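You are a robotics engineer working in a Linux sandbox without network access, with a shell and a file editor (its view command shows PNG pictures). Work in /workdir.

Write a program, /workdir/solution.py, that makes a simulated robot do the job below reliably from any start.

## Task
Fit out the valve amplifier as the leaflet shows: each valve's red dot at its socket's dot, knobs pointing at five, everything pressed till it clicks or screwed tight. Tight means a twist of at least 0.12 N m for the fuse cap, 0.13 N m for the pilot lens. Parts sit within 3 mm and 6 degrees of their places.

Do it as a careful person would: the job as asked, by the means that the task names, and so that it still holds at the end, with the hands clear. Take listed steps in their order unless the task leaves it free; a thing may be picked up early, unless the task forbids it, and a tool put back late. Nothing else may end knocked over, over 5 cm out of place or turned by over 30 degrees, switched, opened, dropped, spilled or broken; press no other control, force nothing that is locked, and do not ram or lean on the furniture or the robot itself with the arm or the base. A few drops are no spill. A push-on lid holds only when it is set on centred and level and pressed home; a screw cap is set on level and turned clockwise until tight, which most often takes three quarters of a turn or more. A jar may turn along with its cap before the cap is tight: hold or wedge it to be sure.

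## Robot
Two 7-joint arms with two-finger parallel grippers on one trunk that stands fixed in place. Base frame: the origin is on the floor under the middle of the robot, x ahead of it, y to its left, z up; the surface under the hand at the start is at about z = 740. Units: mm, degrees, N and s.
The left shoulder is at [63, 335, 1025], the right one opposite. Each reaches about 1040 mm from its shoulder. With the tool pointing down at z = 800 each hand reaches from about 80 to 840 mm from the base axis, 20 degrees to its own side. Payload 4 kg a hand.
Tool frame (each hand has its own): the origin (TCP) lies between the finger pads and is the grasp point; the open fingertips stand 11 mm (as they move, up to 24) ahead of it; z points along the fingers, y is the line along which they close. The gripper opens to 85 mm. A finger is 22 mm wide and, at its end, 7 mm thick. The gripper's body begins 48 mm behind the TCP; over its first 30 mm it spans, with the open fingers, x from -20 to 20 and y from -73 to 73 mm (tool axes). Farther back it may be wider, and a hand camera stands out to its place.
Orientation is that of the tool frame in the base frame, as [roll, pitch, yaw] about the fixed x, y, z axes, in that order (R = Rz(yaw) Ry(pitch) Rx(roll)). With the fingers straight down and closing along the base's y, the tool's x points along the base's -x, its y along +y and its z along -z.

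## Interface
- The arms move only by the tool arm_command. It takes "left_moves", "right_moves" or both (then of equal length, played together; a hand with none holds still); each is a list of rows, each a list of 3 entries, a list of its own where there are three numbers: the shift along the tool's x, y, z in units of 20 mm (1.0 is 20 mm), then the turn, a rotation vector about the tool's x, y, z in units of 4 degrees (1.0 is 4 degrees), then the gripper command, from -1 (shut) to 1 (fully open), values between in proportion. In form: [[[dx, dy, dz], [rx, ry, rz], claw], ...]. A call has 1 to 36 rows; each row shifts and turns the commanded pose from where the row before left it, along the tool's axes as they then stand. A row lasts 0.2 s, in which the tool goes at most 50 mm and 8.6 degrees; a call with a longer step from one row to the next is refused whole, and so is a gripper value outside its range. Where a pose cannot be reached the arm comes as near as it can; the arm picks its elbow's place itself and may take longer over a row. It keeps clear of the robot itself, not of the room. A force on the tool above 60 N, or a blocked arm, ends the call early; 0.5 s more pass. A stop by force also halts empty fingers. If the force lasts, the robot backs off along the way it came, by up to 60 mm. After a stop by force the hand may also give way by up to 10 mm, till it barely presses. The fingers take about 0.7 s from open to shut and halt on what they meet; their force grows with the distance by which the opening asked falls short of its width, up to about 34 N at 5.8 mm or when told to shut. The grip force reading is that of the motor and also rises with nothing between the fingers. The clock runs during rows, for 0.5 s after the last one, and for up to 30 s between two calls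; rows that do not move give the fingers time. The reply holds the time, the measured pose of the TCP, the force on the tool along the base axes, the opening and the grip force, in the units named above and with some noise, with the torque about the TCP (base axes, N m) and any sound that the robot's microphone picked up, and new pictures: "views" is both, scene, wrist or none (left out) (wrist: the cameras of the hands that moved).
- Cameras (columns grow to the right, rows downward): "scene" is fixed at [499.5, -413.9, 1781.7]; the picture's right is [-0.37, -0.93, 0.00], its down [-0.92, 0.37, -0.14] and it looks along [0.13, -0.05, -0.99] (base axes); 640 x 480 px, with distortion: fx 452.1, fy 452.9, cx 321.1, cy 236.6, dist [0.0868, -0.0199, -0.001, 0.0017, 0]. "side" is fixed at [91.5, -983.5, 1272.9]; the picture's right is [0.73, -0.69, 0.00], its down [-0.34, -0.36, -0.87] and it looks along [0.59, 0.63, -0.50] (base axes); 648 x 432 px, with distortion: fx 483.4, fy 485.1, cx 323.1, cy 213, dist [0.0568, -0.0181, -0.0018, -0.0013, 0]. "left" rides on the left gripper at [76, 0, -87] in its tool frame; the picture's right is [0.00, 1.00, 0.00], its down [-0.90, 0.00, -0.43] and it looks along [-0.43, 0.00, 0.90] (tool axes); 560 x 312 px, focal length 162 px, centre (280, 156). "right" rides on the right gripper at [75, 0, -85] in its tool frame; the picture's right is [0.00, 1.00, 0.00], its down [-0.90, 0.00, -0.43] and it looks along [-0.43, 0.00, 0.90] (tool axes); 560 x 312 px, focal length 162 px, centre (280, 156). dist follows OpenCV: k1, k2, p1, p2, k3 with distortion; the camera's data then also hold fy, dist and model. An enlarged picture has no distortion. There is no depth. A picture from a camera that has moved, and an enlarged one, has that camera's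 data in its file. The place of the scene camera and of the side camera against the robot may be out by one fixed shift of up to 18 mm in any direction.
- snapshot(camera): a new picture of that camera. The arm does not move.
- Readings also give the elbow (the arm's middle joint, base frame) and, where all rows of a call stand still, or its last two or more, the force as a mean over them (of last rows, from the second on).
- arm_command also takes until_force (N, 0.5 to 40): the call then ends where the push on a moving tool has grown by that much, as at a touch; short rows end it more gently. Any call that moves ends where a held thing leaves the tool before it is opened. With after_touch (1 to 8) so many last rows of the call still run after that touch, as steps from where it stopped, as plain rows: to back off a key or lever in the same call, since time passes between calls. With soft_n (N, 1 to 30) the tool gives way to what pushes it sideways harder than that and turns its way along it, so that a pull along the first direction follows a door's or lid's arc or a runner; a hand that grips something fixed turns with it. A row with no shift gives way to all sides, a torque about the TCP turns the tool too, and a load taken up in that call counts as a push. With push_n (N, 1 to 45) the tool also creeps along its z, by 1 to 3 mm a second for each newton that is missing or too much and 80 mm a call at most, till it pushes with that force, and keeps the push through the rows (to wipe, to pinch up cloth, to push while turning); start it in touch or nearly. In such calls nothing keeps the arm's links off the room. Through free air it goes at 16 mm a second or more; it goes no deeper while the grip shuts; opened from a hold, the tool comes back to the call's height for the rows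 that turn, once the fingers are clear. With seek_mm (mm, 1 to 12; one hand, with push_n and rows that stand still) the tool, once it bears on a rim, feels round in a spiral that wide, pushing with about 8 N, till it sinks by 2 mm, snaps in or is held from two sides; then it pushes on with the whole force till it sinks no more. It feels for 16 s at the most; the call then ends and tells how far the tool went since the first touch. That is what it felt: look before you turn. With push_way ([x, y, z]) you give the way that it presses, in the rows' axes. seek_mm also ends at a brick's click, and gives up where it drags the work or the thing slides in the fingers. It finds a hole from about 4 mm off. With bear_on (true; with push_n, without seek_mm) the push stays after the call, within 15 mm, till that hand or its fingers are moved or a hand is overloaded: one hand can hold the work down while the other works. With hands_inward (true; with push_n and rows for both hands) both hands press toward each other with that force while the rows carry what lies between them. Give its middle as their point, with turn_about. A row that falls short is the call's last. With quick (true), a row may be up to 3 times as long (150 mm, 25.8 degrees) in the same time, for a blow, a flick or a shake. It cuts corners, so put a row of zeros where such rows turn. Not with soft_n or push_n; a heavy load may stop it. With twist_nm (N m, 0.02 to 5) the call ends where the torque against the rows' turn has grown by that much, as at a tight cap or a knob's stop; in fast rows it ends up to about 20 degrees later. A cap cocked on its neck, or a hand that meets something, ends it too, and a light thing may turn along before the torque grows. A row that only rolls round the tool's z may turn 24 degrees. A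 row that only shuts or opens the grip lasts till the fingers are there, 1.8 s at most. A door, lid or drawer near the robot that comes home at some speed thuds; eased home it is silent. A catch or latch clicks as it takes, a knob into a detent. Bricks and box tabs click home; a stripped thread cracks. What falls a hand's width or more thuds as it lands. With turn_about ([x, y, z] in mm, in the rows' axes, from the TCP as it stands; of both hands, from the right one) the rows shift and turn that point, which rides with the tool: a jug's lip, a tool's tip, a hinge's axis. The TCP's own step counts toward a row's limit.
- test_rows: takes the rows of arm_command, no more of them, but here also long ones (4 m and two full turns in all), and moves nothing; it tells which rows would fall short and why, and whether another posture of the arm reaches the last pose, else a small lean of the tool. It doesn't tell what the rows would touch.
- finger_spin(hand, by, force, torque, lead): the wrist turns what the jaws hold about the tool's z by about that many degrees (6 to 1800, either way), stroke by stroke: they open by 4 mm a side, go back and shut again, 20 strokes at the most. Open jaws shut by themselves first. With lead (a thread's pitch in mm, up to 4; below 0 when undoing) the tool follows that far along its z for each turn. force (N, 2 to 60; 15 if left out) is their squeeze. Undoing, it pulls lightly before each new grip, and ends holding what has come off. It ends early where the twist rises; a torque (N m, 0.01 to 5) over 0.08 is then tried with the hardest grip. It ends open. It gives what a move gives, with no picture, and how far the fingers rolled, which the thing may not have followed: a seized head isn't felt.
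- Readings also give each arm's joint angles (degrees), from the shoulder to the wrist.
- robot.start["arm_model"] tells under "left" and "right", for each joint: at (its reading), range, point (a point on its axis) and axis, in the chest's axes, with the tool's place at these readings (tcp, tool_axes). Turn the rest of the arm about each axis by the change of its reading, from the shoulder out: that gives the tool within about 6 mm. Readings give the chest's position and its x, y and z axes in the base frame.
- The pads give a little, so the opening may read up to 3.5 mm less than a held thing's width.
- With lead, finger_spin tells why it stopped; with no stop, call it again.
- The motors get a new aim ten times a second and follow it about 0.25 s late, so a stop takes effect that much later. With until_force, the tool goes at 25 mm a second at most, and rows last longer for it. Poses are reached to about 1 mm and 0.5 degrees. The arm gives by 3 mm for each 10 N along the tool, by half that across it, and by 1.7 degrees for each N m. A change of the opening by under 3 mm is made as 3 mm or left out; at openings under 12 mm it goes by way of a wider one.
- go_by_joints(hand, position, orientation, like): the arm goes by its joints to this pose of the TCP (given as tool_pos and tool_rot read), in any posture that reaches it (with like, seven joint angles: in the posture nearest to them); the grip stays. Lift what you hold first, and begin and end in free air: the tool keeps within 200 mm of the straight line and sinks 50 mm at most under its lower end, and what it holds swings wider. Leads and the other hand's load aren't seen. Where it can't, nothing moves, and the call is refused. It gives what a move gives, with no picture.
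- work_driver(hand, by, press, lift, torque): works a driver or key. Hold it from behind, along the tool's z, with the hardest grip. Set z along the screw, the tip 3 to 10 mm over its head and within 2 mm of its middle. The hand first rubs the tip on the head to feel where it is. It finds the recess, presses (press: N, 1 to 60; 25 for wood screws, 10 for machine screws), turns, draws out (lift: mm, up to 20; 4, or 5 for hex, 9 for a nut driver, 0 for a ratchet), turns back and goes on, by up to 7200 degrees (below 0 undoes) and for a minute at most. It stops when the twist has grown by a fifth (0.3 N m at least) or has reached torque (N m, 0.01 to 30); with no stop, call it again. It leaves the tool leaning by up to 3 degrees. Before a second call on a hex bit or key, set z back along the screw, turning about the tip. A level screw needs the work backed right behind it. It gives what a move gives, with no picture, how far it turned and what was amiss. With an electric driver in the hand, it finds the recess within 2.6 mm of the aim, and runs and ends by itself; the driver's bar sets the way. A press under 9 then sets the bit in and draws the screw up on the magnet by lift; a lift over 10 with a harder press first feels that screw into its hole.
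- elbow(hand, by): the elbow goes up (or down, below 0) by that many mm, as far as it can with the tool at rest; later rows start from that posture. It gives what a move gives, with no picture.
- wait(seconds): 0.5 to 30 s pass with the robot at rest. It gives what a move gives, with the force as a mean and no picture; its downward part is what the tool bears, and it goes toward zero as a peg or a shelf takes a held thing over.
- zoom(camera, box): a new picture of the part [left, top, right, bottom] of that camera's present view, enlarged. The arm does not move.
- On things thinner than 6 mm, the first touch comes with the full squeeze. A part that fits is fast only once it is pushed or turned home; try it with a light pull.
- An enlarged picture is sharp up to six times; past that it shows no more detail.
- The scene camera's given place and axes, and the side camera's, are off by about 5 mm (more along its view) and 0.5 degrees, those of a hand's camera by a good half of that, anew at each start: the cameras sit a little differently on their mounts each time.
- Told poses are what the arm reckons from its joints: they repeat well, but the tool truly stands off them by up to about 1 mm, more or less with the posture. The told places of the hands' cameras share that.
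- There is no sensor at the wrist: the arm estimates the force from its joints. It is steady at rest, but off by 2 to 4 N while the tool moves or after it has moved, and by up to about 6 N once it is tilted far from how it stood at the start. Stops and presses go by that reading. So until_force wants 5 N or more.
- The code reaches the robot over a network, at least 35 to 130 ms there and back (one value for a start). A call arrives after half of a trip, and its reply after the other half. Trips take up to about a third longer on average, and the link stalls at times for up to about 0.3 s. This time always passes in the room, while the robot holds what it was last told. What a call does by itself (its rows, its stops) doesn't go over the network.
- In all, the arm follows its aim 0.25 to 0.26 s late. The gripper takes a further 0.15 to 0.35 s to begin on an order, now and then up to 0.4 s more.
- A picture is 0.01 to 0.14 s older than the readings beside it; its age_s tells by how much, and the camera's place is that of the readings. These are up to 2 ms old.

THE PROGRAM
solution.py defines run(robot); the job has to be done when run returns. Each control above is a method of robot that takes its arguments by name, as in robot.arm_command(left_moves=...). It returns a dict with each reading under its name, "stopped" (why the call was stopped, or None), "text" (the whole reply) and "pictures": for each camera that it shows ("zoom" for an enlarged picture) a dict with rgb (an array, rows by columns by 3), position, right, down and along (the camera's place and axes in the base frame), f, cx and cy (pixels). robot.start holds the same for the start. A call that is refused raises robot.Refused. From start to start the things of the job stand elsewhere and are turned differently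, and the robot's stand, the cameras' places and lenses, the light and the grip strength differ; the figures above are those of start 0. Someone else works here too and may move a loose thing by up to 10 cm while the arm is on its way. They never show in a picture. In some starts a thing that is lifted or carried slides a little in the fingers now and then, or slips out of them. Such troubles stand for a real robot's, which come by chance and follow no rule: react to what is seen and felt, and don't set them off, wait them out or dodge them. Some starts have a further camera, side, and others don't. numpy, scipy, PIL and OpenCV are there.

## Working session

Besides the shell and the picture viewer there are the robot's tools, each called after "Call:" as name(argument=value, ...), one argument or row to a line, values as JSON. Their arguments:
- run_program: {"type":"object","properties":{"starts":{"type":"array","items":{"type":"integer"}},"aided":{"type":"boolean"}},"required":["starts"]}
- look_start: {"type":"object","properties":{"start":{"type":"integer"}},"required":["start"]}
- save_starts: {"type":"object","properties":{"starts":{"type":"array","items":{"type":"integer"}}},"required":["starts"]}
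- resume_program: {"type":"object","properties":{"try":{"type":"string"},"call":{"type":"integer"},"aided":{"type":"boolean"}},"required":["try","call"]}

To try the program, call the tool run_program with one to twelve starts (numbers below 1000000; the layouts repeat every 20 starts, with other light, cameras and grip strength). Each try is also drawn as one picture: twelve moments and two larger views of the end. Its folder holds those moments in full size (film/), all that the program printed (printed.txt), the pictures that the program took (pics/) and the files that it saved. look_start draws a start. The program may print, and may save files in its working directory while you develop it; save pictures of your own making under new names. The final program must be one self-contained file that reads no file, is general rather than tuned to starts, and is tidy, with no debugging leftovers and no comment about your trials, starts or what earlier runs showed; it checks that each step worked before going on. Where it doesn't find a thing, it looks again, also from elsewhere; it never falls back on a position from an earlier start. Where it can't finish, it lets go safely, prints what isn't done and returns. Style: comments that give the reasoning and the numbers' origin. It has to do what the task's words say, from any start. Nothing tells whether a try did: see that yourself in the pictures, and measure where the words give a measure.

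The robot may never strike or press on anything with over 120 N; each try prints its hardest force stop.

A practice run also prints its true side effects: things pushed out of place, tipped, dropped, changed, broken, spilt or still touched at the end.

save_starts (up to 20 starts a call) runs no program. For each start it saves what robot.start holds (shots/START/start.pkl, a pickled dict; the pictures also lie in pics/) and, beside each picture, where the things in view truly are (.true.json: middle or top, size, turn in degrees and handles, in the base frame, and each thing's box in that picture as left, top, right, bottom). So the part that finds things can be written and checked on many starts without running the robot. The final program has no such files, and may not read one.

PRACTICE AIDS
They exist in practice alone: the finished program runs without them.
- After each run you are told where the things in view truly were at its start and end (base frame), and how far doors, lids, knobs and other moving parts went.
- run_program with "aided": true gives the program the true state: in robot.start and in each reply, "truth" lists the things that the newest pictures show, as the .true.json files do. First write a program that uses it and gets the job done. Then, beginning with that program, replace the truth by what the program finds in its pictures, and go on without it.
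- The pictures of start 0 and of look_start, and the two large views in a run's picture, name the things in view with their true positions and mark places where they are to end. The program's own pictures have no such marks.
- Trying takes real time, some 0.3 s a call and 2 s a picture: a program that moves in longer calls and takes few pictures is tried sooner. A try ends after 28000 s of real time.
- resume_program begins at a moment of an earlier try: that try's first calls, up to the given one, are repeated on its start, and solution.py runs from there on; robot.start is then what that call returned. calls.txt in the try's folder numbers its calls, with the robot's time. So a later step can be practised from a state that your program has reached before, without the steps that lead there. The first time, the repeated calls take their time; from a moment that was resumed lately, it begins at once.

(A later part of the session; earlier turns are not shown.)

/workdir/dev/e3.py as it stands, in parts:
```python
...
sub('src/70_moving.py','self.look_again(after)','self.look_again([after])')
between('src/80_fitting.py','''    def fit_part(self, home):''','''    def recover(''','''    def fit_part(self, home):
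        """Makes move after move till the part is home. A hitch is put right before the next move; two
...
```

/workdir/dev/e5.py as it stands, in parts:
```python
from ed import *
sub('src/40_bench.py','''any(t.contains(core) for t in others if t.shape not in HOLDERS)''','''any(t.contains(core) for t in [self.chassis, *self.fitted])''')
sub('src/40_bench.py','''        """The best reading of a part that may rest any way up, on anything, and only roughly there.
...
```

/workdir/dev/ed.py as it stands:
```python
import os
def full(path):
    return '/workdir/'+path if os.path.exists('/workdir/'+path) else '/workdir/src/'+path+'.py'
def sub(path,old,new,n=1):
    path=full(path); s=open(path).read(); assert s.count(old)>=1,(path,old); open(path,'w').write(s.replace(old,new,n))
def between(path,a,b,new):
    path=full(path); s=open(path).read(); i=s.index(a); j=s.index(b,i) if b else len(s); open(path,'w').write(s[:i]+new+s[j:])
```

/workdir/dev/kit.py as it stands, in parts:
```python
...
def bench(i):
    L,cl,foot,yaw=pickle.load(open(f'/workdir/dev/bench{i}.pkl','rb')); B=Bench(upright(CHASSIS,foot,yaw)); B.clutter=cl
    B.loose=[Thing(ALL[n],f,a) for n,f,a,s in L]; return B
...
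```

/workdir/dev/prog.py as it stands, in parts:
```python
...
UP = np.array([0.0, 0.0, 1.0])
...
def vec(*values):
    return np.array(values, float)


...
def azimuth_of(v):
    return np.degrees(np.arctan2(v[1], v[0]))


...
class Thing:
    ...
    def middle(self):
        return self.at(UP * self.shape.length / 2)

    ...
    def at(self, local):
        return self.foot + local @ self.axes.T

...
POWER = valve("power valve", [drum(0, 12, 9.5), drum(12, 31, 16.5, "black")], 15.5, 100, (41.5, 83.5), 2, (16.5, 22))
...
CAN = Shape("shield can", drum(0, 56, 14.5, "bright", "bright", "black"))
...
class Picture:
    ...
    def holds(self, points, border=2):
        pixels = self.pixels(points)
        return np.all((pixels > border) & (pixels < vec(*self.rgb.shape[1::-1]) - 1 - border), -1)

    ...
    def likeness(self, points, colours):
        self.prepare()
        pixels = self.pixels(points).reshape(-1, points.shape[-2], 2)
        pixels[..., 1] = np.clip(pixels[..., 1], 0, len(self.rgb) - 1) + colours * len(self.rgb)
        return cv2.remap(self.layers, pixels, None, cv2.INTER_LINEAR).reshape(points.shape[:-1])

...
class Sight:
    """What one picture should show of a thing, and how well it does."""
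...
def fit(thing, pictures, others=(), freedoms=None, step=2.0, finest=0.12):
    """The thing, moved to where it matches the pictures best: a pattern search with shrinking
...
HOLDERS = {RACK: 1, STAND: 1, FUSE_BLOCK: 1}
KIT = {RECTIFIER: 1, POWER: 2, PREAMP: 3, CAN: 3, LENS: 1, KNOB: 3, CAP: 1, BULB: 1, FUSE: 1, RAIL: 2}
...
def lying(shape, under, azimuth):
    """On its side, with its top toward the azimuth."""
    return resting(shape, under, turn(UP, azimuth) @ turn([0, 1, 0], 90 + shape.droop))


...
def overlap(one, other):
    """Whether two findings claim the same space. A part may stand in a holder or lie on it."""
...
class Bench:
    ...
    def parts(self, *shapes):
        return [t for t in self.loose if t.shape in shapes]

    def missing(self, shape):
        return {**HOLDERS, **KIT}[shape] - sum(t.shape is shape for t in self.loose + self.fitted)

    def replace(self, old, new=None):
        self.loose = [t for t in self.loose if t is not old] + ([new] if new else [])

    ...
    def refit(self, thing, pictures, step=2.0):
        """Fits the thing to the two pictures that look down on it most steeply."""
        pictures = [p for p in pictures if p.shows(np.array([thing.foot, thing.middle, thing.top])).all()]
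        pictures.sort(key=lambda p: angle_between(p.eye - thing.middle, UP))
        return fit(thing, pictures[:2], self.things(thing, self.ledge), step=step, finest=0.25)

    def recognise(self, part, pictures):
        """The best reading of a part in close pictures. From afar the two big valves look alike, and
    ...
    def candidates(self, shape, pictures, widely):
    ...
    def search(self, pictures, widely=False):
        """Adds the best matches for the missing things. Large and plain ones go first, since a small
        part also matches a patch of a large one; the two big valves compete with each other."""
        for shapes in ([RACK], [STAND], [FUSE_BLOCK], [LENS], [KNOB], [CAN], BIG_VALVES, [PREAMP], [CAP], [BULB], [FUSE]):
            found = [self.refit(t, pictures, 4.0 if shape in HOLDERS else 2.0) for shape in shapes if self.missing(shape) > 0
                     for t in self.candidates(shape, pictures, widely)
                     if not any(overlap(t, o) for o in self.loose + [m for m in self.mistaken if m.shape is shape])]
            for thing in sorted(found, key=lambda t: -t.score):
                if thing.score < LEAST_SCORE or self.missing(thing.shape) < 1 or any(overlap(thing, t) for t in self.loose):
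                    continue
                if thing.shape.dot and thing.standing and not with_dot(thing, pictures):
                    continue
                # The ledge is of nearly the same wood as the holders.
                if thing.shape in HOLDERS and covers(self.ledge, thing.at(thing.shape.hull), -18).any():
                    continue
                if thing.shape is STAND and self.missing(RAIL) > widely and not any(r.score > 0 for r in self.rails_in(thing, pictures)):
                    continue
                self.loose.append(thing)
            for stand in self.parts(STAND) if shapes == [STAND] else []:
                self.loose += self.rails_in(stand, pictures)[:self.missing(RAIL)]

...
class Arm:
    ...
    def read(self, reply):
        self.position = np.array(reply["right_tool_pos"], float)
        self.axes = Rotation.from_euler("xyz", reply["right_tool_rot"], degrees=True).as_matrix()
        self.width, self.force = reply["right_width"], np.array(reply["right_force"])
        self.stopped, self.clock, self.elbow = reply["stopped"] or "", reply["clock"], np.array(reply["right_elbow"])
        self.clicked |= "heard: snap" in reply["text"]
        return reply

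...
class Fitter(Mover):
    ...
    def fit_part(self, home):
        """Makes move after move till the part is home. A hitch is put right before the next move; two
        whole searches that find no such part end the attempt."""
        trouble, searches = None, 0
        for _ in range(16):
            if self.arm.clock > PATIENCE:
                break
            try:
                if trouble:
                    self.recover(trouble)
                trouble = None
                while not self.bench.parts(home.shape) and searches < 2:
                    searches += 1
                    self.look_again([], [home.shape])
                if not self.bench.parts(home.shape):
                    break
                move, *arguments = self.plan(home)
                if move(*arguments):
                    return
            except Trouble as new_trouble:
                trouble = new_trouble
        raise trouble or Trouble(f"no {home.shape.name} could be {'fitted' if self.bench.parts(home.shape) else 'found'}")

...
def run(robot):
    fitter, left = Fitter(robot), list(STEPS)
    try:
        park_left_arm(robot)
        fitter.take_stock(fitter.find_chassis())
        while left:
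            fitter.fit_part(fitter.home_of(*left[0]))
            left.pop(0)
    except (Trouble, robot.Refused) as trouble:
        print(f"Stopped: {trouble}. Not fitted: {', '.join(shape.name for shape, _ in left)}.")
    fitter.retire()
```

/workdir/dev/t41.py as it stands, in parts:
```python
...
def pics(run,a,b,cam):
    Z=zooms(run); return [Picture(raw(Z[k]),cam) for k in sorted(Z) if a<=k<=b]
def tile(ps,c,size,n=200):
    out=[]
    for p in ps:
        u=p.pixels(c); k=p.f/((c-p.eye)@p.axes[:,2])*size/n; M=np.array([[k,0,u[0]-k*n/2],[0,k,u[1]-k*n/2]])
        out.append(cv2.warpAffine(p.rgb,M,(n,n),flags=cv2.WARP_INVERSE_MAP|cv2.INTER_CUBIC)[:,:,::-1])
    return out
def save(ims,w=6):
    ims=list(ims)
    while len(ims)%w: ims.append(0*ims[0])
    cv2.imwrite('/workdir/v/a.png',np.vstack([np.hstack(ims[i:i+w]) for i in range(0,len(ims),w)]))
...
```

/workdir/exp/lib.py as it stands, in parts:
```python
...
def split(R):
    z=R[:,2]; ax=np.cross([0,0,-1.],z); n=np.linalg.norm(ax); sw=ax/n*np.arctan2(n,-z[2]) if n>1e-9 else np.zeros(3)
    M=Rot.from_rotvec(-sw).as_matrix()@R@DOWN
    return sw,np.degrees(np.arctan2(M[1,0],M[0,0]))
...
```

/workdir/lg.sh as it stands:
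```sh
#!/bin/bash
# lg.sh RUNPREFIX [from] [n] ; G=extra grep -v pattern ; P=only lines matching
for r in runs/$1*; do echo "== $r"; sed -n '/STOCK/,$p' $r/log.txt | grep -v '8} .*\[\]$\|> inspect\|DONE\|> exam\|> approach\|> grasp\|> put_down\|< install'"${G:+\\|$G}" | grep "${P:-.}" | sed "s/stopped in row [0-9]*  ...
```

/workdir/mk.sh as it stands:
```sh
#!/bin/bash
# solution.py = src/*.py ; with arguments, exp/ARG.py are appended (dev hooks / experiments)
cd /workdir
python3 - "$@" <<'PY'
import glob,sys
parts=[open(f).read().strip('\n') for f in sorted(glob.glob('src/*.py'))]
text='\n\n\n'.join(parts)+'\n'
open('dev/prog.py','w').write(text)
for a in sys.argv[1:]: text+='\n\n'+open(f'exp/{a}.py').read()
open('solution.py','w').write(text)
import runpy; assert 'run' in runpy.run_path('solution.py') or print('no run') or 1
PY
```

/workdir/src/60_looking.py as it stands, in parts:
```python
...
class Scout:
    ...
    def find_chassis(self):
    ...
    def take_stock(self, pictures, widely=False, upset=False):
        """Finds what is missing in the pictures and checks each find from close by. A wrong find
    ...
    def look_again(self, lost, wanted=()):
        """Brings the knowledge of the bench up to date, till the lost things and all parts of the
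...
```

View /workdir/v/b.png

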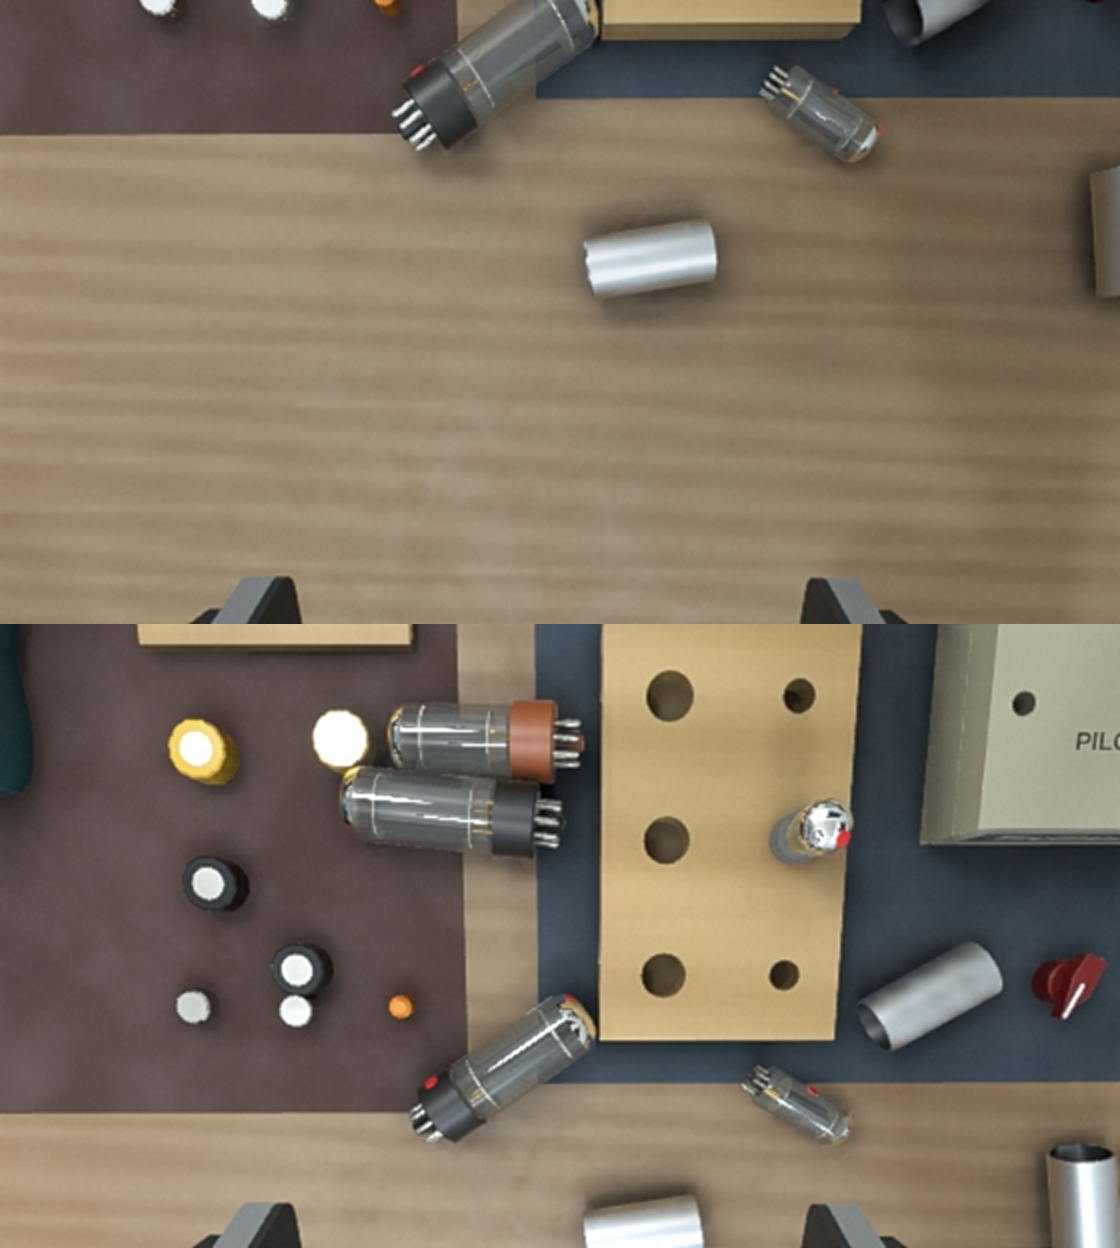

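```bash
cd /workdir/dev; cat > t68.py <<'E'
from t41 import *
J=ck('058_start253/ck_125.pkl'); B=J.bench; P=pics('058_start253',0,26,J.arm.camera); print(len(P))
def show(B,P,widely=False):
    for t in B.candidates(POWER,P,widely):
        r=B.refit(t,P); print('  ',t.middle.round(),'S' if t.standing else 'L%.0f'%azimuth_of(t.axes[:,2]),'->',r.middle.round(),'S' if t.standing else 'L%.0f'%azimuth_of(r.axes[:,2]),'%.2f'%r.score,[o.shape.name for o in B.loose if overlap(r,o)],[o.shape.name for o in B.loose if overlap(t,o)])
print([(t.shape.name,t.middle.round().tolist()) for t in B.loose if t.middle[1]>-300])
show(B,P)
J=ck('058_start253/ck_371.pkl'); B=J.bench; P=pics('058_start253',340,371,J.arm.camera); print(len(P)); show(B,P)
c=vec(539,-112,756); print([round(fit(lying(POWER,vec(*c[:2],B.level),-52),[p]).score,2) for p in P if p.holds(c,30)])
E
python3 t68.py; awk '$2>=90 && $2<=125' ../runs/058_start253/log.txt | cut -c1-120
```

```text
11
[('valve rack', [645.0, -215.0, 751.0]), ('rail stand', [816.0, -222.0, 750.0]), ('guard rail', [840.0, -223.0, 814.0]), ('guard rail', [792.0, -223.0, 814.0]), ('shield can', [458.0, -182.0, 755.0]), ('rectifier valve', [688.0, -109.0, 757.0]), ('preamp valve', [750.0, -243.0, 751.0]), ('preamp valve', [553.0, -140.0, 751.0]), ('preamp valve', [521.0, -258.0, 751.0])]
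   [648. -98. 790.] S -> [649. -97. 790.] S 0.88 [] []
   [ 588. -340.  790.] S -> [ 583. -331.  790.] S 1.23 ['shield can'] ['shield can']
   [ 565. -138.  790.] S -> [ 565. -137.  790.] S 0.90 ['preamp valve'] ['preamp valve']
   [320. -20. 790.] S -> [307.  -7. 790.] S 0.38 [] []
   [ 320. -255.  790.] S -> [ 318. -253.  790.] S 0.08 [] []
   [585. -50. 790.] S -> [586. -46. 790.] S 0.33 [] []
   [ 470. -388.  790.] S -> [ 470. -394.  790.] S 0.70 ['shield can'] ['shield can']
   [ 538. -113.  757.] L-60 -> [ 538. -112.  757.] L-57 0.86 ['preamp valve'] ['preamp valve']
   [660. -95. 757.] L75 -> [660. -95. 757.] L84 0.85 [] ['rectifier valve']
   [668. -80. 757.] L-45 -> [672. -82. 757.] L-41 0.07 ['rectifier valve'] ['rectifier valve']
   [ 295. -975.  757.] L-165 -> [ 295. -975.  757.] L-165 -1.00 [] []
   [ 295. -970.  757.] L-15 -> [ 295. -970.  757.] L-15 -1.00 [] []
13
   [ 588. -340.  790.] S -> [ 582. -330.  790.] S 1.25 ['shield can'] ['shield can']
   [ 563. -135.  790.] S -> [ 565. -137.  790.] S 0.79 ['preamp valve'] ['preamp valve']
   [ 320. -258.  790.] S -> [ 316. -253.  790.] S 0.05 [] []
   [320. -15. 790.] S -> [300. -10. 790.] S -1.00 [] []
   [585. -50. 790.] S -> [587. -44. 790.] S 0.30 [] []
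   [668. -68. 790.] S -> [670. -67. 790.] S -0.39 [] []
   [ 540. -110.  757.] L-60 -> [ 538. -112.  757.] L-57 0.81 ['preamp valve'] ['preamp valve']
   [ 295. -973.  757.] L-15 -> [ 295. -973.  757.] L-15 -1.00 [] []
   [ 293. -683.  757.] L0 -> [ 293. -683.  757.] L0 -1.00 [] []
   [ 295. -978.  757.] L-165 -> [ 295. -978.  757.] L-165 -1.00 [] []
   [ 543. -113.  757.] L135 -> [ 544. -115.  757.] L127 0.21 ['preamp valve'] ['preamp valve']
[np.float64(1.0), np.float64(0.83)]
 284  91 < examine shield can [ 470.2 -402.9  755. ] L-169 s1.11
 284  91 > examine rectifier valve [ 688.7 -109.5  756.9] L85 s1.10
 288  95       elbow {'hand': 'right', 'by': 300} [ 539.4 -100.4  865.6] F [-1.8  4.  -1.3] w 85.1 ['right hand out of r
 305  98 < examine rectifier valve [ 687.8 -109.4  756.9] L88 s1.28
 305  98 > examine power valve [ 565.2 -137.5  790.3] yaw0.0 s0.90
 359 103 > examine preamp valve [ 749.5 -243.   751.3] L-100 s1.09
 378 109 < examine preamp valve [ 749.7 -243.1  751.3] L-100 s0.95
 378 109 > examine preamp valve [ 553.5 -142.2  751.3] L115 s0.98
 391 114 < examine preamp valve [ 552.9 -140.1  751.3] L123 s0.73
 391 114 > examine preamp valve [ 522.  -258.2  751.3] L-119 s0.94
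 404 119 < examine preamp valve [ 521.3 -258.2  751.3] L-119 s1.02
 404 119 > examine fuse cap [ 555.2 -429.5  750.7] yaw0.0 s1.46
 408 121 < examine fuse cap [ 555.  -429.9  750.7] yaw0.0 s1.44
 408 121 > examine pilot bulb [ 475.2 -761.2  753. ] yaw0.0 s1.43
 410 123 < examine pilot bulb [ 475.4 -762.2  753. ] yaw0.0 s1.58
 410 123 > examine fuse [ 543.2 -708.2  760.5] yaw0.0 s1.48
 412 125 < examine fuse [ 543.4 -709.   760.5] yaw0.0 s1.69
 435 125 STOCK missing {'power valve': 2}
 435 125 > fit_part rectifier valve [ 795.5 -443.2  838.7] yaw-180.0 s0.00
 441 125 > restage rectifier valve [ 687.8 -109.4  756.9] L88 s1.28 ([-18.3   0.   71.9], A[ 0. 80.  0.], 33.00, 53.00)
 441 125 > grasp rectifier valve [ 687.8 -109.4  756.9] L88 s1.28 ([-18.3   0.   71.9], A[ 0. 80.  0.], 33.00, 53.00)
```

```bash
cd /workdir; for s in 250 252; do echo == $s; sed -n '1,/STOCK/p' runs/058_start$s/log.txt | grep -i 'can\|STOCK' | cut -c1-120; grep -n 'STOCK\|look_again' runs/058_start$s/log.txt | cut -c1-140; done; cd dev; cat > t69.py <<'E'
from t41 import *
def show(B,P,sh,widely=False):
    for t in B.candidates(sh,P,widely):
        r=B.refit(t,P); print('  ',t.middle.round(),'S' if t.standing else 'L%.0f'%azimuth_of(t.axes[:,2]),'->',r.middle.round(),'S' if t.standing else 'L%.0f'%azimuth_of(r.axes[:,2]),'%.2f'%r.score,[o.shape.name for o in B.loose if overlap(r,o)],[o.shape.name for o in B.loose if overlap(t,o)])
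if __name__=='__main__':
  for run in ('058_start250','058_start252'):
    k=min(int(f.split('_')[-1][:-4]) for f in glob.glob(f'/workdir/runs/{run}/ck_*.pkl'))
    J=ck(f'{run}/ck_{k}.pkl'); B=J.bench; P=pics(run,0,40,J.arm.camera)[:12]; print(run,[t.middle.round() for t in B.parts(CAN)])
    show(B,P,CAN)
E
python3 t69.py
```

```text
== 250
  13  16       elbow {'hand': 'right', 'by': 300} [ 548.1 -600.2  996.6] F [ 0.1 -2.3  1.4] w 85.2 ['right hand out of r
  32  38       elbow {'hand': 'right', 'by': 300} [ 654.6 -502.8  878.9] F [-0.3 -1.3  2. ] w 85.2 ['right hand out of r
 176  55       elbow {'hand': 'right', 'by': 300} [ 433.3 -604.3  820.2] F [-0.4 -0.8  1.8] w 85.2 ['right hand out of r
 181  62       elbow {'hand': 'right', 'by': 300} [ 540.6 -664.2  828.2] F [-1.4 -0.6  0.2] w 85.2 ['right hand out of r
 228  69 > examine shield can [ 598.8 -319.7  754.3] L-45 s1.65
 236  76 < examine shield can [ 599.1 -320.   754.3] L-45 s1.42
 236  76 > examine shield can [ 593.1 -393.7  754.3] L179 s1.47
 243  80       elbow {'hand': 'right', 'by': 300} [ 486.4 -382.   802.1] F [ 1.  -1.5 -0.5] w 85.2 ['right hand out of r
 247  84       elbow {'hand': 'right', 'by': 300} [ 603.4 -394.1  832.7] F [ 0.7 -1.1 -0.5] w 85.2 ['right hand out of r
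 247  85 < examine shield can [ 593.5 -393.6  754.3] L-2 s1.32
 247  85 > examine shield can [ 507.  -299.   754.3] L-144 s1.38
 392 117       elbow {'hand': 'right', 'by': 300} [ 541.  -357.1  849.9] F [-1.6 -1.6  1.1] w 85.2 ['right hand out of r
 426 125 STOCK missing {'shield can': 1}
43: 426 125 STOCK missing {'shield can': 1}
177: 774 398 > look_again () (shield can)
180: 802 430 STOCK missing {}
188: 810 440 > look_again (shield can [ 446.7 -358.7  754.3] L-143 s1.11)
191: 817 449 STOCK missing {}
199: 826 459 > look_again (shield can [ 445.4 -356.8  754.3] L-143 s1.02)
202: 833 469 STOCK missing {}
== 252
  13  18       elbow {'hand': 'right', 'by': 300} [ 547.2 -829.6  997.3] F [-0.9 -0.5  0.1] w 85.1 ['right hand out of r
  21  31       elbow {'hand': 'right', 'by': 300} [ 715.4 -529.9  935.4] F [0.1 0.9 0.2] w 85.1 ['right hand out of reac
  27  40       elbow {'hand': 'right', 'by': 300} [ 651.7 -502.3  878.4] F [ 1.8 -3.1 -2. ] w 85.1 ['right hand out of r
 207  69 > examine shield can [ 578.1 -365.6  754.8] L20 s1.55
 214  73       elbow {'hand': 'right', 'by': 300} [ 492.2 -337.2  834.6] F [ 0.1 -0.9 -0.5] w 85.1 ['right hand out of r
 219  77 < examine shield can [ 578.1 -364.9  754.8] L-159 s1.29
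 219  77 > examine shield can [ 512.2 -485.7  754.8] L-160 s1.50
 229  83 < examine shield can [ 512.2 -485.2  754.8] L20 s1.35
 229  83 > examine shield can [ 496.3 -392.5  754.8] L-142 s1.45
 300  89       elbow {'hand': 'right', 'by': 300} [ 422.3 -270.4  887.5] F [-1.3 -1.  -0.5] w 85.1 ['right hand out of r
 315  98       elbow {'hand': 'right', 'by': 300} [ 595.9 -106.2  851.3] F [-1.5 -1.6 -0.5] w 85.1 ['right hand out of r
 318 102       elbow {'hand': 'right', 'by': 300} [511.8 -98.2 869.8] F [-2.9 -1.9  0.4] w 85.1 ['right hand out of reac
 343 109       elbow {'hand': 'right', 'by': 300} [ 593.1 -277.7  830. ] F [-0.9 -1.7 -1. ] w 85.1 ['right hand out of r
 371 119       elbow {'hand': 'right', 'by': 300} [ 445.8 -317.3  849.7] F [-1.1  0.7  0.8] w 85.1 ['right hand out of r
 414 128 STOCK missing {'shield can': 1}
45: 414 128 STOCK missing {'shield can': 1}
55: 447 139 > look_again (rectifier valve [ 641.5 -132.5  756.8] L78 s0.99)
58: 472 147 STOCK missing {'shield can': 1}
67: 492 158 > look_again (rectifier valve [ 642.1 -133.   756.8] L74 s1.01)
70: 513 166 STOCK missing {'shield can': 1}
83: 549 197 > look_again (rectifier valve [ 445.1 -543.9  783.2] yaw75.0 s0.00)
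96: 727 250 STOCK missing {}
292:1183 696 > look_again (pilot bulb [ 445.4 -541.9  743.9] L-138 s1.37)
296:1195 708 STOCK missing {}
058_start250 [array([ 599., -320.,  754.]), array([ 593., -394.,  754.])]
   [ 510. -298.  768.] S -> [ 512. -300.  768.] S 0.65 [] []
   [ 490. -310.  768.] S -> [ 503. -308.  768.] S 0.64 [] []
   [ 527. -300.  768.] S -> [ 523. -298.  768.] S 0.40 [] []
   [ 515. -315.  768.] S -> [ 512. -300.  768.] S 0.65 [] []
   [ 507. -298.  754.] L30 -> [ 507. -299.  754.] L36 1.38 [] []
   [ 507. -298.  754.] L-150 -> [ 507. -299.  754.] L-144 1.38 [] []
   [ 492. -308.  754.] L30 -> [ 507. -299.  754.] L36 1.38 [] []
   [ 492. -308.  754.] L-150 -> [ 507. -299.  754.] L-144 1.38 [] []
   [ 525. -293.  754.] L30 -> [ 507. -299.  754.] L36 1.38 [] []
   [ 525. -293.  754.] L-150 -> [ 507. -299.  754.] L-144 1.38 [] []
058_start252 [array([ 578., -365.,  755.]), array([ 512., -485.,  755.])]
   [ 515. -467.  768.] S -> [ 517. -471.  768.] S 0.87 ['shield can'] ['shield can']
   [ 493. -474.  768.] S -> [ 494. -478.  768.] S 0.08 ['shield can'] ['shield can']
   [ 533. -494.  768.] S -> [ 532. -496.  768.] S 0.11 ['shield can'] ['shield can']
   [ 478. -396.  768.] S -> [ 484. -399.  768.] S 0.42 [] []
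   [ 498. -381.  768.] S -> [ 502. -385.  768.] S 0.63 [] []
   [ 518. -384.  768.] S -> [ 502. -385.  768.] S 0.63 [] []
   [ 495. -391.  755.] L45 -> [ 496. -392.  755.] L38 1.45 [] []
   [ 495. -391.  755.] L-135 -> [ 496. -392.  755.] L-142 1.45 [] []
   [ 483. -404.  755.] L45 -> [ 496. -392.  755.] L38 1.45 [] []
   [ 483. -404.  755.] L-135 -> [ 496. -392.  755.] L-142 1.45 [] []
   [ 508. -379.  755.] L45 -> [ 496. -392.  755.] L38 1.45 [] []
   [ 508. -379.  755.] L-135 -> [ 496. -392.  755.] L-142 1.45 [] []
```

```bash
cd /workdir/dev; cat > t70.py <<'E'
from t41 import *
ims=[]
for run,k,a,b,c,az in (('058_start250',125,85,90,(507,-299),-144),('058_start252',128,83,88,(496,-392.5),-142),('058_start250',469,420,470,(446,-357),-143)):
    J=ck(f'{run}/ck_{k}.pkl'); B=J.bench; P=pics(run,a,b,J.arm.camera); L=lying(CAN,vec(*c,B.level),az); P=[p for p in P if p.holds(L.middle,30) and p.grain<0.45][:6]
    for p in P:
        f=fit(L,[p]); s=Sight(f,p,[]); col=np.average(p.likeness(f.at(s.skin[:,:3])[None],s.skin[:,3])[0],0,s.skin[:,4]); print(run,'%.2f col %.2f'%(f.score,col),(f.middle-L.middle).round(1),(p.eye-L.middle).round(), B.recognise(L,[p]).score)
    ims+=tile(P,L.middle,90,200)
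save(ims)
E
python3 t70.py
```

```text
058_start250 -0.93 col -1.00 [-2.1  2.   0. ] [ -2.  -2. 191.] -0.9305625423200932
058_start252 -0.93 col -1.00 [ 2.7 -2.6  0. ] [  3.  -1. 191.] -0.8587922476863398
058_start250 1.07 col 0.79 [-0.6  0.2  0. ] [ -1.  -1. 190.] 1.109172365482616
058_start250 1.05 col 0.69 [ 0.1 -0.8  0. ] [-72. -88. 151.] 1.0058481235705998
058_start250 1.14 col 0.80 [1.4 0.8 0. ] [111.  82. 151.] 1.1481596245773213
058_start250 -0.03 col -0.25 [ 1.  -0.1  0. ] [-99. -76.  87.] -1.0
058_start250 1.05 col 0.77 [-0.9  0.1  0. ] [ -1.  -3. 190.] 1.1120412717102908
058_start250 1.05 col 0.71 [ 0.  -0.8  0. ] [-74. -86. 151.] 1.0819068863846686
```

View /workdir/v/a.png

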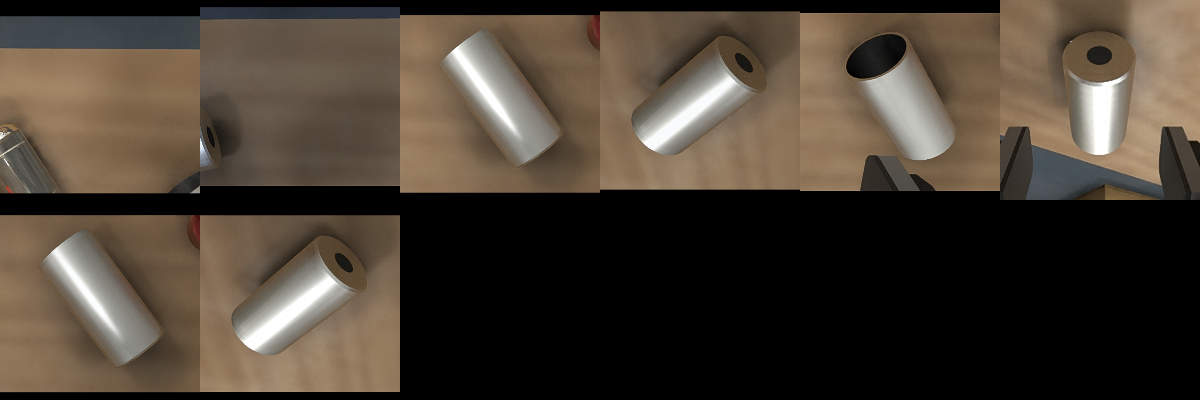

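```bash
cd /workdir/dev; python3 - <<'E'
from ed import *
sub('40_bench','''                     if not any(overlap(t, o) for o in self.loose + [m for m in self.mistaken if m.shape is shape])]''',
'''                     if not any(m.shape is shape and m.standing == t.standing and overlap(t, m) for m in self.mistaken)]''')
sub('80_fitting','''                while not self.bench.parts(home.shape) and searches < 2:
                    searches += 1
''','''                while not self.bench.parts(home.shape) and searches < 2:
                    if searches:  # a wrong find may have claimed its place, so the stock is taken anew
                        self.bench.loose = [t for t in self.bench.loose if t.upset or t.shape in HOLDERS]
                    searches += 1
''')
sub('90_run','fitter.take_stock(fitter.find_chassis())','fitter.survey()')
open('/workdir/src/60_looking.py','a').write('''

    def survey(self):
        """Finds the chassis and the kit. A part that isn't found would be in the way unseen, so it is looked for at once."""
        self.take_stock(self.find_chassis())
        wanted = [shape for shape in KIT if self.bench.missing(shape)]
        if wanted:
            self.look_again([], wanted)
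''')
E
tail -c 700 ../src/60_looking.py; cd ..; ./mk.sh dev job; P='!\|STOCK\|> restage\|> nudge\|> install\|look_again' W=150 ./lg.sh 058_start255 1 60; P='!\|STOCK\|> restage\|> nudge\|> install\|look_again\|exam' W=150 ./lg.sh 058_start252 1 28; grep -B8 -A3 '! put_down' runs/058_start254/log.txt | cut -c1-180
```

```text
ly)
                for shape in KIT if upset or shift is not None else []:
                    for _ in range(bench.missing(shape) - unknown[shape]):
                        self.find_fallen(shape, pictures, lost[0].middle if lost else bench.chassis.foot)
                if all(bench.missing(shape) <= count for shape, count in unknown.items()):
                    return


    def survey(self):
        """Finds the chassis and the kit. A part that isn't found would be in the way unseen, so it is looked for at once."""
        self.take_stock(self.find_chassis())
        wanted = [shape for shape in KIT if self.bench.missing(shape)]
        if wanted:
            self.look_again([], wanted)
== runs/058_start255
133 STOCK missing {}
133 > install rectifier [721.9 -146.5 790.6] yaw-157.7 s0.95 ([2.9 -1.2 87.4], A[157.5 12. 0.], 29, 49.00) rectifier [795. -442.6 837.9] yaw-179.9
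140 ! install stopped in row 5 (right hand): the held thing left the tool; the commanded pose is now the measured one
142 > look_again (rectifier [739.7 -215.3 875.6] yaw-162.7)
165 STOCK missing {}
165 > restage rectifier [714.5 -266. 756.2] L-25 s0.53 ([-21.5 5.8 34.8], A[165. -105. 0.], 33.00, 40.00)
192 > restage rectifier [369.3 -569.6 756.2] L76 s0.57 ([-13.8 0. 54.5], A[0. 62. 0.], 33.00, 53.00)
216 ! put_down stopped in row 9 (right hand): the held thing left the tool; the commanded pose is now the measured one
216 ! restage stopped in row 9 (right hand): the held thing left the tool; the commanded pose is now the measured one
218 > look_again (rectifier [434.9 -538.1 822.6] L81)
243 STOCK missing {}
243 > restage rectifier [470.6 -507.1 756.2] L72 s0.63 ([-13.8 0. 54.5], A[0. 62. 0.], 33.00, 53.00)
290 > install rectifier [395. -592.9 782.6] yaw-26.4 s0.81 ([1.5 -3.5 75.2], A[-67.5 -16. 0.], 29, 49.00) rectifier [795. -442.6 837.9] yaw-179.9
306 > install power [661.4 -143.8 797.6] yaw138.2 s1.02 ([3.5 1.5 89.], A[-157.5 16. -0.], 31, 51.00) power [795.1 -544.6 844.9] yaw-179.9
322 > restage power [476.6 -177.4 756.5] L112 s1.09 ([-13.8 0. 62.2], A[0. 62. 0.], 33.00, 53.00)
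331 ! grasp the power is no longer where it was
331 ! restage the power is no longer where it was
331 > look_again (power [476.6 -177.4 756.5] L112 s1.09)
338 STOCK missing {}
338 > restage power [475.6 -177.8 756.5] L113 s1.13 ([-13.8 0. 62.2], A[-180. -62. 0.], 33.00, 53.00)
359 > install power [419.4 -543.9 789.6] yaw144.1 s0.86 ([1.8 -4.4 88.7], A[-67.5 -20. -0.], 31, 51.00) power [795. -493.6 844.9] yaw-179.9
391 > restage preamp [531.2 -337. 750.5] L-163 s1.00 ([-22.8 6.1 44.7], A[-15. 80. -0.], 21.00, 41.00)
411 ! put_down stopped in row 5 (right hand): the held thing left the tool; the commanded pose is now the measured one
411 ! restage stopped in row 5 (right hand): the held thing left the tool; the commanded pose is now the measured one
413 > look_again (preamp [441.3 -575.2 853.1] yaw47.3)
427 STOCK missing {}
427 > restage preamp [430.3 -574.2 750.5] L22 s0.74 ([-21.7 5.8 26.5], A[-15. 70. -0.], 21.00, 28.00)
463 > install preamp [494.3 -520.9 767.6] yaw-173.5 s0.82 ([0. 0. 52.3], A[157.5 0. 0.], 21, 41.00) preamp [734. -469.6 822.6] yaw-179.9
479 > restage preamp [628. -294.6 750.5] L9 s1.19 ([-13.9 2.4 27.9], A[90. -10. -90.], 55.86, 67.86)
496 > restage preamp [446.1 -519.9 750.5] L-135 s1.06 ([-18.3 0. 37.4], A[0. 70. 0.], 21.00, 41.00)
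527 > install preamp [494.6 -520.3 767.6] yaw-4.1 s0.80 ([0. 0. 52.3], A[-157.5 0. 0.], 21, 41.00) preamp [734.1 -521.6 822.6] yaw-179.9
546 > restage preamp [706.5 -295.9 750.5] L177 s0.65 ([-15. -8.7 27.9], A[-90. -20. 90.], 55.86, 75.86)
570 > restage preamp [448.8 -521.6 750.5] L75 s0.82 ([-18.3 0. 37.4], A[0. 70. 0.], 21.00, 41.00)
624 > install preamp [494.5 -520.4 767.6] yaw173.9 s0.81 ([2. -0.8 58.1], A[157.5 8. -0.], 21, 41.00) preamp [734.1 -573.6 822.6] yaw-179.9
640 > restage shield can [427.1 -312.2 754.2] L-51 s1.29 ([-14.1 0. 38.3], A[0. 62. 0.], 29.00, 49.00)
667 > install shield can [395.7 -595.2 767.7] yaw75.0 s1.23 ([0. 0. 53.9], A[-120. 0. 0.], 29, 49.00) shield can [734. -469.6 825.7] yaw0.1
685 > restage shield can [478. -589.6 754.2] L-157 s1.11 ([-14.1 0. 38.3], A[0. 62. 0.], 29.00, 49.00)
719 > install shield can [444.5 -569.5 767.7] yaw-150.0 s1.23 ([0. 0. 53.9], A[120. 0. 0.], 29, 49.00) shield can [734.1 -521.6 825.7] yaw0.1
737 > restage shield can [592.4 -571.8 754.2] L-83 s1.23 ([-19.5 -5.2 35.9], A[15. 70. 0.], 29.00, 49.00)
757 > install shield can [445.6 -569.4 767.7] yaw60.0 s1.23 ([-1. 1.7 53.8], A[-60. 8. 0.], 29, 49.00) shield can [734.1 -573.6 825.7] yaw0.1
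773 > install pilot bulb [563.7 -792.1 752.2] yaw0.0 s1.71 ([0. 0. 38.6], A[-45. 0. 0.], 10.50, 30.50) pilot bulb [677.9 -389.7 805.7] yaw0.1
794 > install fuse [685.5 -770.4 759.7] yaw0.0 s1.61 ([-2.6 1.5 48.4], A[-30. 8. 0.], 6.30, 26.30) fuse [727.9 -389.7 797.7] yaw0.1
810 > restage pilot lens [477.7 -655.7 749.2] L-114 s1.11 ([-19.4 0. 26.5], A[0. 62. 0.], 19.00, 39.00)
836 > install pilot lens [446.5 -568. 754.2] yaw-150.0 s1.06 ([0. 0. 35.5], A[120. 0. 0.], 19, 39.00) pilot lens [677.9 -389.7 810.7] yaw0.1
853 > install fuse cap [634.6 -715.1 749.9] yaw0.0 s1.34 ([0. 0. 34.], A[-45. 0. 0.], 19.50, 39.50) fuse cap [727.9 -389.7 806.6] yaw0.1
875 > install knob [561.3 -723.5 750.3] yaw-62.5 s1.70 ([0. 0. 38.8], A[0. 0. 0.], 12, 32.00) knob [675. -459.7 807.8] yaw0.1
896 > install knob [553.2 -640.2 750.3] yaw79.6 s1.73 ([0. 0. 38.8], A[0. 0. 0.], 12, 32.00) knob [675.1 -524.7 807.8] yaw0.1
903 ! install stopped in row 8 (right hand): the held thing left the tool; the commanded pose is now the measured one
905 > look_again (knob [609. -586. 809.] yaw43.1)
919 STOCK missing {}
919 > install knob [440.1 -438.1 750.3] yaw173.3 s0.93 ([-6. 0. 38.], A[-180. -16. 0.], 12, 32.00) knob [675.1 -524.7 807.8] yaw0.1
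941 > restage knob [572.1 -636.8 750.3] L52 s1.13 ([14.6 -12.3 -7.1], A[140. 145. 0.], 31, 51.00)
970 > restage knob [463. -579.3 749.7] L76 s1.04 ([-11. -15.2 23.4], A[54. 62. -0.], 31, 51.00)
995 > install knob [446.4 -569.6 750.3] yaw39.5 s0.93 ([0. 0. 38.8], A[0. 0. 0.], 12, 32.00) knob [675.2 -589.7 807.8] yaw0.1
1017 > install guard rail [796.1 -222.8 813.7] yaw91.9 s1.28 ([-3. 1.3 145.1], A[0. 18. -8.], 9.50, 29.50) guard rail [740.2 -656.6 843.7] yaw0.1
1041 > install guard rail [862.3 -218.4 813.7] yaw92.1 s1.26 ([-1.7 3.2 144.9], A[0. 10. -20.], 9.50, 29.50) guard rail [739.8 -322.6 843.7] yaw0.1
== runs/058_start252
128 STOCK missing {shield can: 1}
128 > restage rectifier [641.5 -132.5 756.8] L78 s0.99 ([-13.8 0. 54.5], A[0. 62. 0.], 33.00, 53.00)
139 < examine rectifier [642.2 -132.8 756.8] L75 s0.99
139 ! grasp the rectifier is no longer where it was
139 ! restage the rectifier is no longer where it was
139 > look_again (rectifier [641.5 -132.5 756.8] L78 s0.99)
147 < examine rectifier [642.1 -133. 756.8] L74 s1.01
147 STOCK missing {shield can: 1}
147 > restage rectifier [642.1 -133. 756.8] L74 s1.01 ([-15.3 0. 49.9], A[0. 80. 0.], 33.00, 53.00)
158 < examine rectifier [641. -132.5 756.8] L75 s1.01
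158 ! grasp the rectifier is no longer where it was
158 ! restage the rectifier is no longer where it was
158 > look_again (rectifier [642.1 -133. 756.8] L74 s1.01)
166 < examine rectifier [641.8 -133. 756.8] L75 s0.99
166 STOCK missing {shield can: 1}
166 > restage rectifier [641.8 -133. 756.8] L75 s0.99 ([-14.6 0. 41.4], A[0. 70. 0.], 33.00, 53.00)
176 < examine rectifier [642.4 -133.3 756.8] L76 s0.97
197 ! put_down the rectifier did not stay where it was put
197 ! restage the rectifier did not stay where it was put
197 > look_again (rectifier [445.1 -543.9 783.2] yaw75.0)
214 < examine shield can [524.5 -474.4 754.8] L21 s0.59
229 < examine shield can [473. -322.7 754.8] L-76 s0.62
240 < examine rectifier [457.8 -485.3 756.8] L80 s0.53
250 < examine pilot bulb [429.3 -475.3 744.3] L179 s1.28
250 STOCK missing {}
250 > restage rectifier [457.8 -485.3 756.8] L80 s0.53 ([-14.6 0. 31.1], A[0. 70. 0.], 33.00, 53.00)
275 < examine rectifier [444. -540.7 783.2] yaw75.0 s0.49
281 < examine rectifier [444.1 -540.7 783.2] yaw142.7 s0.91
 502 206 > fit_part power valve [ 795.6 -493.2  846.3] yaw179.9 s0.00
 504 206 > restage power valve [ 659.4 -115.2  758. ] L59 s0.93 ([-15.3   0.   57.6], A[ 0. 80.  0.], 33.00, 53.00)
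 504 206 > grasp power valve [ 659.4 -115.2  758. ] L59 s0.93 ([-15.3   0.   57.6], A[ 0. 80.  0.], 33.00, 53.00)
 508 211       arm_co {'until_force': 8} [ 663.5 -108.1  772.6] F [-0.3  1.8  0.6] w 52.9 []
 508 212 > put_down
 513 215       elbow {'hand': 'right', 'by': 300} [ 472.7 -525.9  851. ] F [-2.8  0.7 -0.5] w 31.3 ['right hand out of reach, approached as far as the arm can: row 1']
 516 219       arm_co {'until_force': 5} [ 413.2 -657.3  804.6] F [-1.7  1.4  1.5] w 31.3 ['stopped in row 14 (right hand): the force on the tool changed by as much as was asked; t
 518 222 > examine power valve [ 420.4 -643.7  791. ] yaw60.0 s0.00
 523 230 ! put_down the power valve did not stay where it was put
 523 230 ! restage the power valve did not stay where it was put
 523 230 > recover the power valve did not stay where it was put
 523 230 > look_again (power valve [ 420.4 -643.7  791. ] yaw60.0 s0.00)
```

```bash
cd /workdir; python3 - <<'E'
import re
p='/workdir/src/60_looking.py'; s=open(p).read().replace("                    return\n\n\n    def survey","                    return\n\n    def survey"); open(p,'w').write(s)
E
sed -n 212,226p runs/058_start254/calls.txt | cut -c1-150; grep '^21[2-9] \|^22[0-6] ' runs/058_start254/elbow.txt | cut -c1-130; cat > exp/e70.py <<'E'
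def run(robot):
    from PIL import Image
    def show(tag,r):
        s=robot.snapshot(camera='right'); Image.fromarray(s['pictures']['right']['rgb']).save(tag+'.png')
        T=[(x['centre'],x['yaw'],x['tilt']) for x in s.get('truth',[]) if x['name']=='power valve' and x['centre'][0]<560 and x['centre'][1]<-400]
        print(tag,r['clock'],r['right_tool_pos'],r['right_tool_rot'],r['right_width'],r['right_force'],T)
    r=robot.start; show('a0',r)
    z=[[0,0,0],[0,0,0]]; w=r['right_width']
    for i in range(3):
        r=robot.arm_command(right_moves=[[*z,(w+5)/42.5-1]]*2,views='none'); show('b%d'%i,r)
    r=robot.arm_command(right_moves=[[*z,53/42.5-1]],views='none'); show('c',r)
    R=Rotation.from_euler('xyz',r['right_tool_rot'],degrees=True).as_matrix()
    for i in range(5):
        r=robot.arm_command(right_moves=[[(R.T@UP*15/20).tolist(),[0,0,0],53/42.5-1]],views='none'); show('d%d'%i,r)
E
./mk.sh e70
```

```text
212 488.5 s arm_command
213 492.8 s arm_command
214 494.6 s arm_command
215 496.4 s elbow
216 498.2 s arm_command
217 499.4 s arm_command
218 500.6 s arm_command
219 504.0 s arm_command
220 506.0 s arm_command
221 507.2 s arm_command
222 508.8 s arm_command
223 510.6 s arm_command
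224 512.4 s arm_command
225 514.2 s arm_command
226 516.6 s arm_command
212 arm_command 663.5 -108.0 772.9 59.7 -12.0 0.1 423.0 -175.1 1171.1 23.9 69.7 1.7 37.9 5.5 82.2 35.3
213 arm_command 519.9 -421.8 850.5 59.9 40.7 -0.2 199.9 -604.0 1312.0 -61.7 47.6 -38.9 105.1 -21.3 38.3 109.8
214 arm_command 472.3 -525.9 851.0 59.8 58.0 0.1 112.1 -697.0 1223.8 -80.8 62.3 -42.2 92.9 -19.8 58.3 123.6
215 elbow 472.7 -525.9 851.0 59.7 58.0 -0.0 198.0 -640.9 1272.0 -65.1 54.2 -14.0 93.6 -43.1 69.3 143.2
216 arm_command 425.0 -630.6 848.7 60.2 75.4 0.2 149.0 -719.1 1157.0 -76.2 71.9 -15.1 68.5 -39.8 95.4 142.2
217 arm_command 412.6 -656.7 847.3 60.4 79.9 -0.0 143.0 -730.9 1122.0 -77.5 76.9 -14.5 60.2 -40.9 103.0 141.0
218 arm_command 413.3 -657.1 826.1 59.9 80.2 -0.1 143.8 -735.0 1104.0 -77.6 79.4 -14.5 59.1 -40.7 102.2 142.0
219 arm_command 413.2 -657.3 804.6 59.8 80.3 -0.1 145.1 -738.0 1084.8 -77.5 82.0 -14.4 57.3 -40.2 101.9 142.7
220 arm_command 413.2 -657.3 804.6 59.8 80.3 -0.1 145.1 -738.0 1084.8 -77.5 82.0 -14.4 57.3 -40.2 101.9 142.7
221 arm_command 413.2 -657.3 804.6 59.8 80.3 -0.1 145.1 -738.0 1084.8 -77.5 82.0 -14.4 57.3 -40.2 101.9 142.7
222 arm_command 412.9 -657.0 862.0 59.8 80.3 -0.1 137.1 -730.1 1132.1 -78.3 75.5 -15.7 61.4 -40.9 102.7 140.0
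223 arm_command 405.2 -654.5 877.6 49.9 69.4 -0.0 112.0 -698.0 1223.2 -81.1 62.1 -13.3 79.0 -43.1 87.2 142.2
224 arm_command 395.8 -651.8 891.2 36.7 54.6 0.2 104.9 -630.0 1316.9 -80.5 46.2 -9.8 96.7 -47.2 69.2 139.5
225 arm_command 386.1 -649.2 906.2 23.2 40.3 0.0 115.1 -544.8 1382.9 -74.1 31.9 -5.2 108.3 -48.8 54.1 127.5
226 arm_command 369.0 -644.1 928.3 0.1 14.9 0.0 156.1 -435.0 1421.1 -45.5 19.6 11.2 108.7 -22.8 45.8 71.1
```

Call:
resume_program(
  try="058_start254",
  call=219,
  aided=true,
)

```text
start 254: the program ran to its end; ended at 514 s after 19 calls; force stops 0; side effects: none; picture: runs/059_start254/film.png
truly, at the start (base frame, mm): pilot bulb middle [719.0, -804.0, 752.0], turned -178.0 degrees; guard rail middle [793.0, -168.0, 814.0], turned -7.0 degrees; guard rail middle [840.0, -174.0, 814.0], turned -7.0 degrees; rectifier valve middle [705.0, -189.0, 791.0], turned -65.0 degrees; power valve middle [661.0, -116.0, 756.0], turned -30.0 degrees; power valve middle [503.0, -183.0, 756.0], turned -36.0 degrees; preamp valve middle [705.0, -245.0, 782.0], turned -120.0 degrees; shield can middle [540.0, -306.0, 754.0], turned -47.0 degrees; preamp valve middle [645.0, -245.0, 782.0], turned -45.0 degrees; shield can middle [480.0, -377.0, 754.0], turned -9.0 degrees; preamp valve middle [597.0, -289.0, 750.0], turned -98.0 degrees; shield can middle [591.0, -426.0, 754.0], turned 75.0 degrees; pointer knob middle [602.0, -561.0, 750.0], turned -154.0 degrees; pointer knob middle [467.0, -564.0, 750.0], turned -32.0 degrees; pointer knob middle [575.0, -618.0, 750.0], turned -157.0 degrees; fuse cap middle [446.0, -777.0, 750.0], turned 122.0 degrees
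truly, at the end (base frame, mm): glass fuse middle [607.0, -703.0, 760.0], turned -89.0 degrees; pilot bulb middle [719.0, -804.0, 752.0], turned -178.0 degrees; guard rail middle [793.0, -168.0, 814.0], turned -7.0 degrees; guard rail middle [840.0, -174.0, 814.0], turned -7.0 degrees; rectifier valve middle [795.0, -443.0, 838.0], turned -90.0 degrees; power valve middle [401.0, -681.0, 756.0], turned -27.0 degrees; power valve middle [795.0, -545.0, 845.0], turned -90.0 degrees; preamp valve middle [705.0, -245.0, 782.0], turned -120.0 degrees; shield can middle [540.0, -306.0, 754.0], turned -47.0 degrees; preamp valve middle [645.0, -245.0, 782.0], turned -45.0 degrees; shield can middle [480.0, -377.0, 754.0], turned -9.0 degrees; preamp valve middle [597.0, -289.0, 750.0], turned -98.0 degrees; shield can middle [591.0, -426.0, 754.0], turned 75.0 degrees; pointer knob middle [602.0, -561.0, 750.0], turned -154.0 degrees; pointer knob middle [467.0, -564.0, 750.0], turned -32.0 degrees; pointer knob middle [575.0, -618.0, 750.0], turned -157.0 degrees
a0 504.0 [413.2, -657.4, 804.7] [179.4, -80.3, 60.4] 31.3 [-1.7, 1.4, 1.5] [([423.0, -638.0, 790.0], -88.0, 4)]
b0 505.5 [413.2, -657.4, 804.7] [179.4, -80.3, 60.4] 36.0 [-2.2, 1.2, 1.1] [([408.0, -662.0, 777.0], -79.0, 46)]
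b1 506.7 [413.2, -657.4, 804.7] [179.5, -80.3, 60.4] 36.0 [-2.1, 1.2, 1.1] [([408.0, -662.0, 777.0], -79.0, 46)]
b2 507.9 [413.2, -657.4, 804.7] [179.4, -80.3, 60.4] 36.0 [-2.2, 1.2, 1.2] [([408.0, -662.0, 777.0], -79.0, 46)]
c 509.3 [413.2, -657.4, 804.7] [179.4, -80.3, 60.4] 53.2 [-2.2, 1.3, 1.2] [([408.0, -662.0, 777.0], -78.0, 46)]
d0 510.3 [413.0, -657.0, 819.5] [179.6, -80.2, 60.2] 53.2 [-3.2, 0.8, 0.1] [([401.0, -681.0, 756.0], -27.0, 92)]
d1 511.2 [412.8, -657.0, 834.5] [179.5, -80.2, 60.3] 53.2 [-2.4, 0.2, -1.6] [([401.0, -681.0, 756.0], -27.0, 92)]
d2 512.2 [413.1, -656.6, 849.3] [179.5, -80.2, 60.3] 53.2 [-3.3, 0.8, -1.2] [([401.0, -681.0, 756.0], -27.0, 92)]
d3 513.2 [412.7, -657.3, 864.4] [179.6, -80.2, 60.2] 53.2 [-1.2, 0.6, -0.6] [([401.0, -681.0, 756.0], -27.0, 92)]
d4 514.1 [412.9, -656.9, 879.4] [179.5, -80.2, 60.4] 53.2 [-2.5, 1.0, -1.2] [([401.0, -681.0, 756.0], -27.0, 92)]
```

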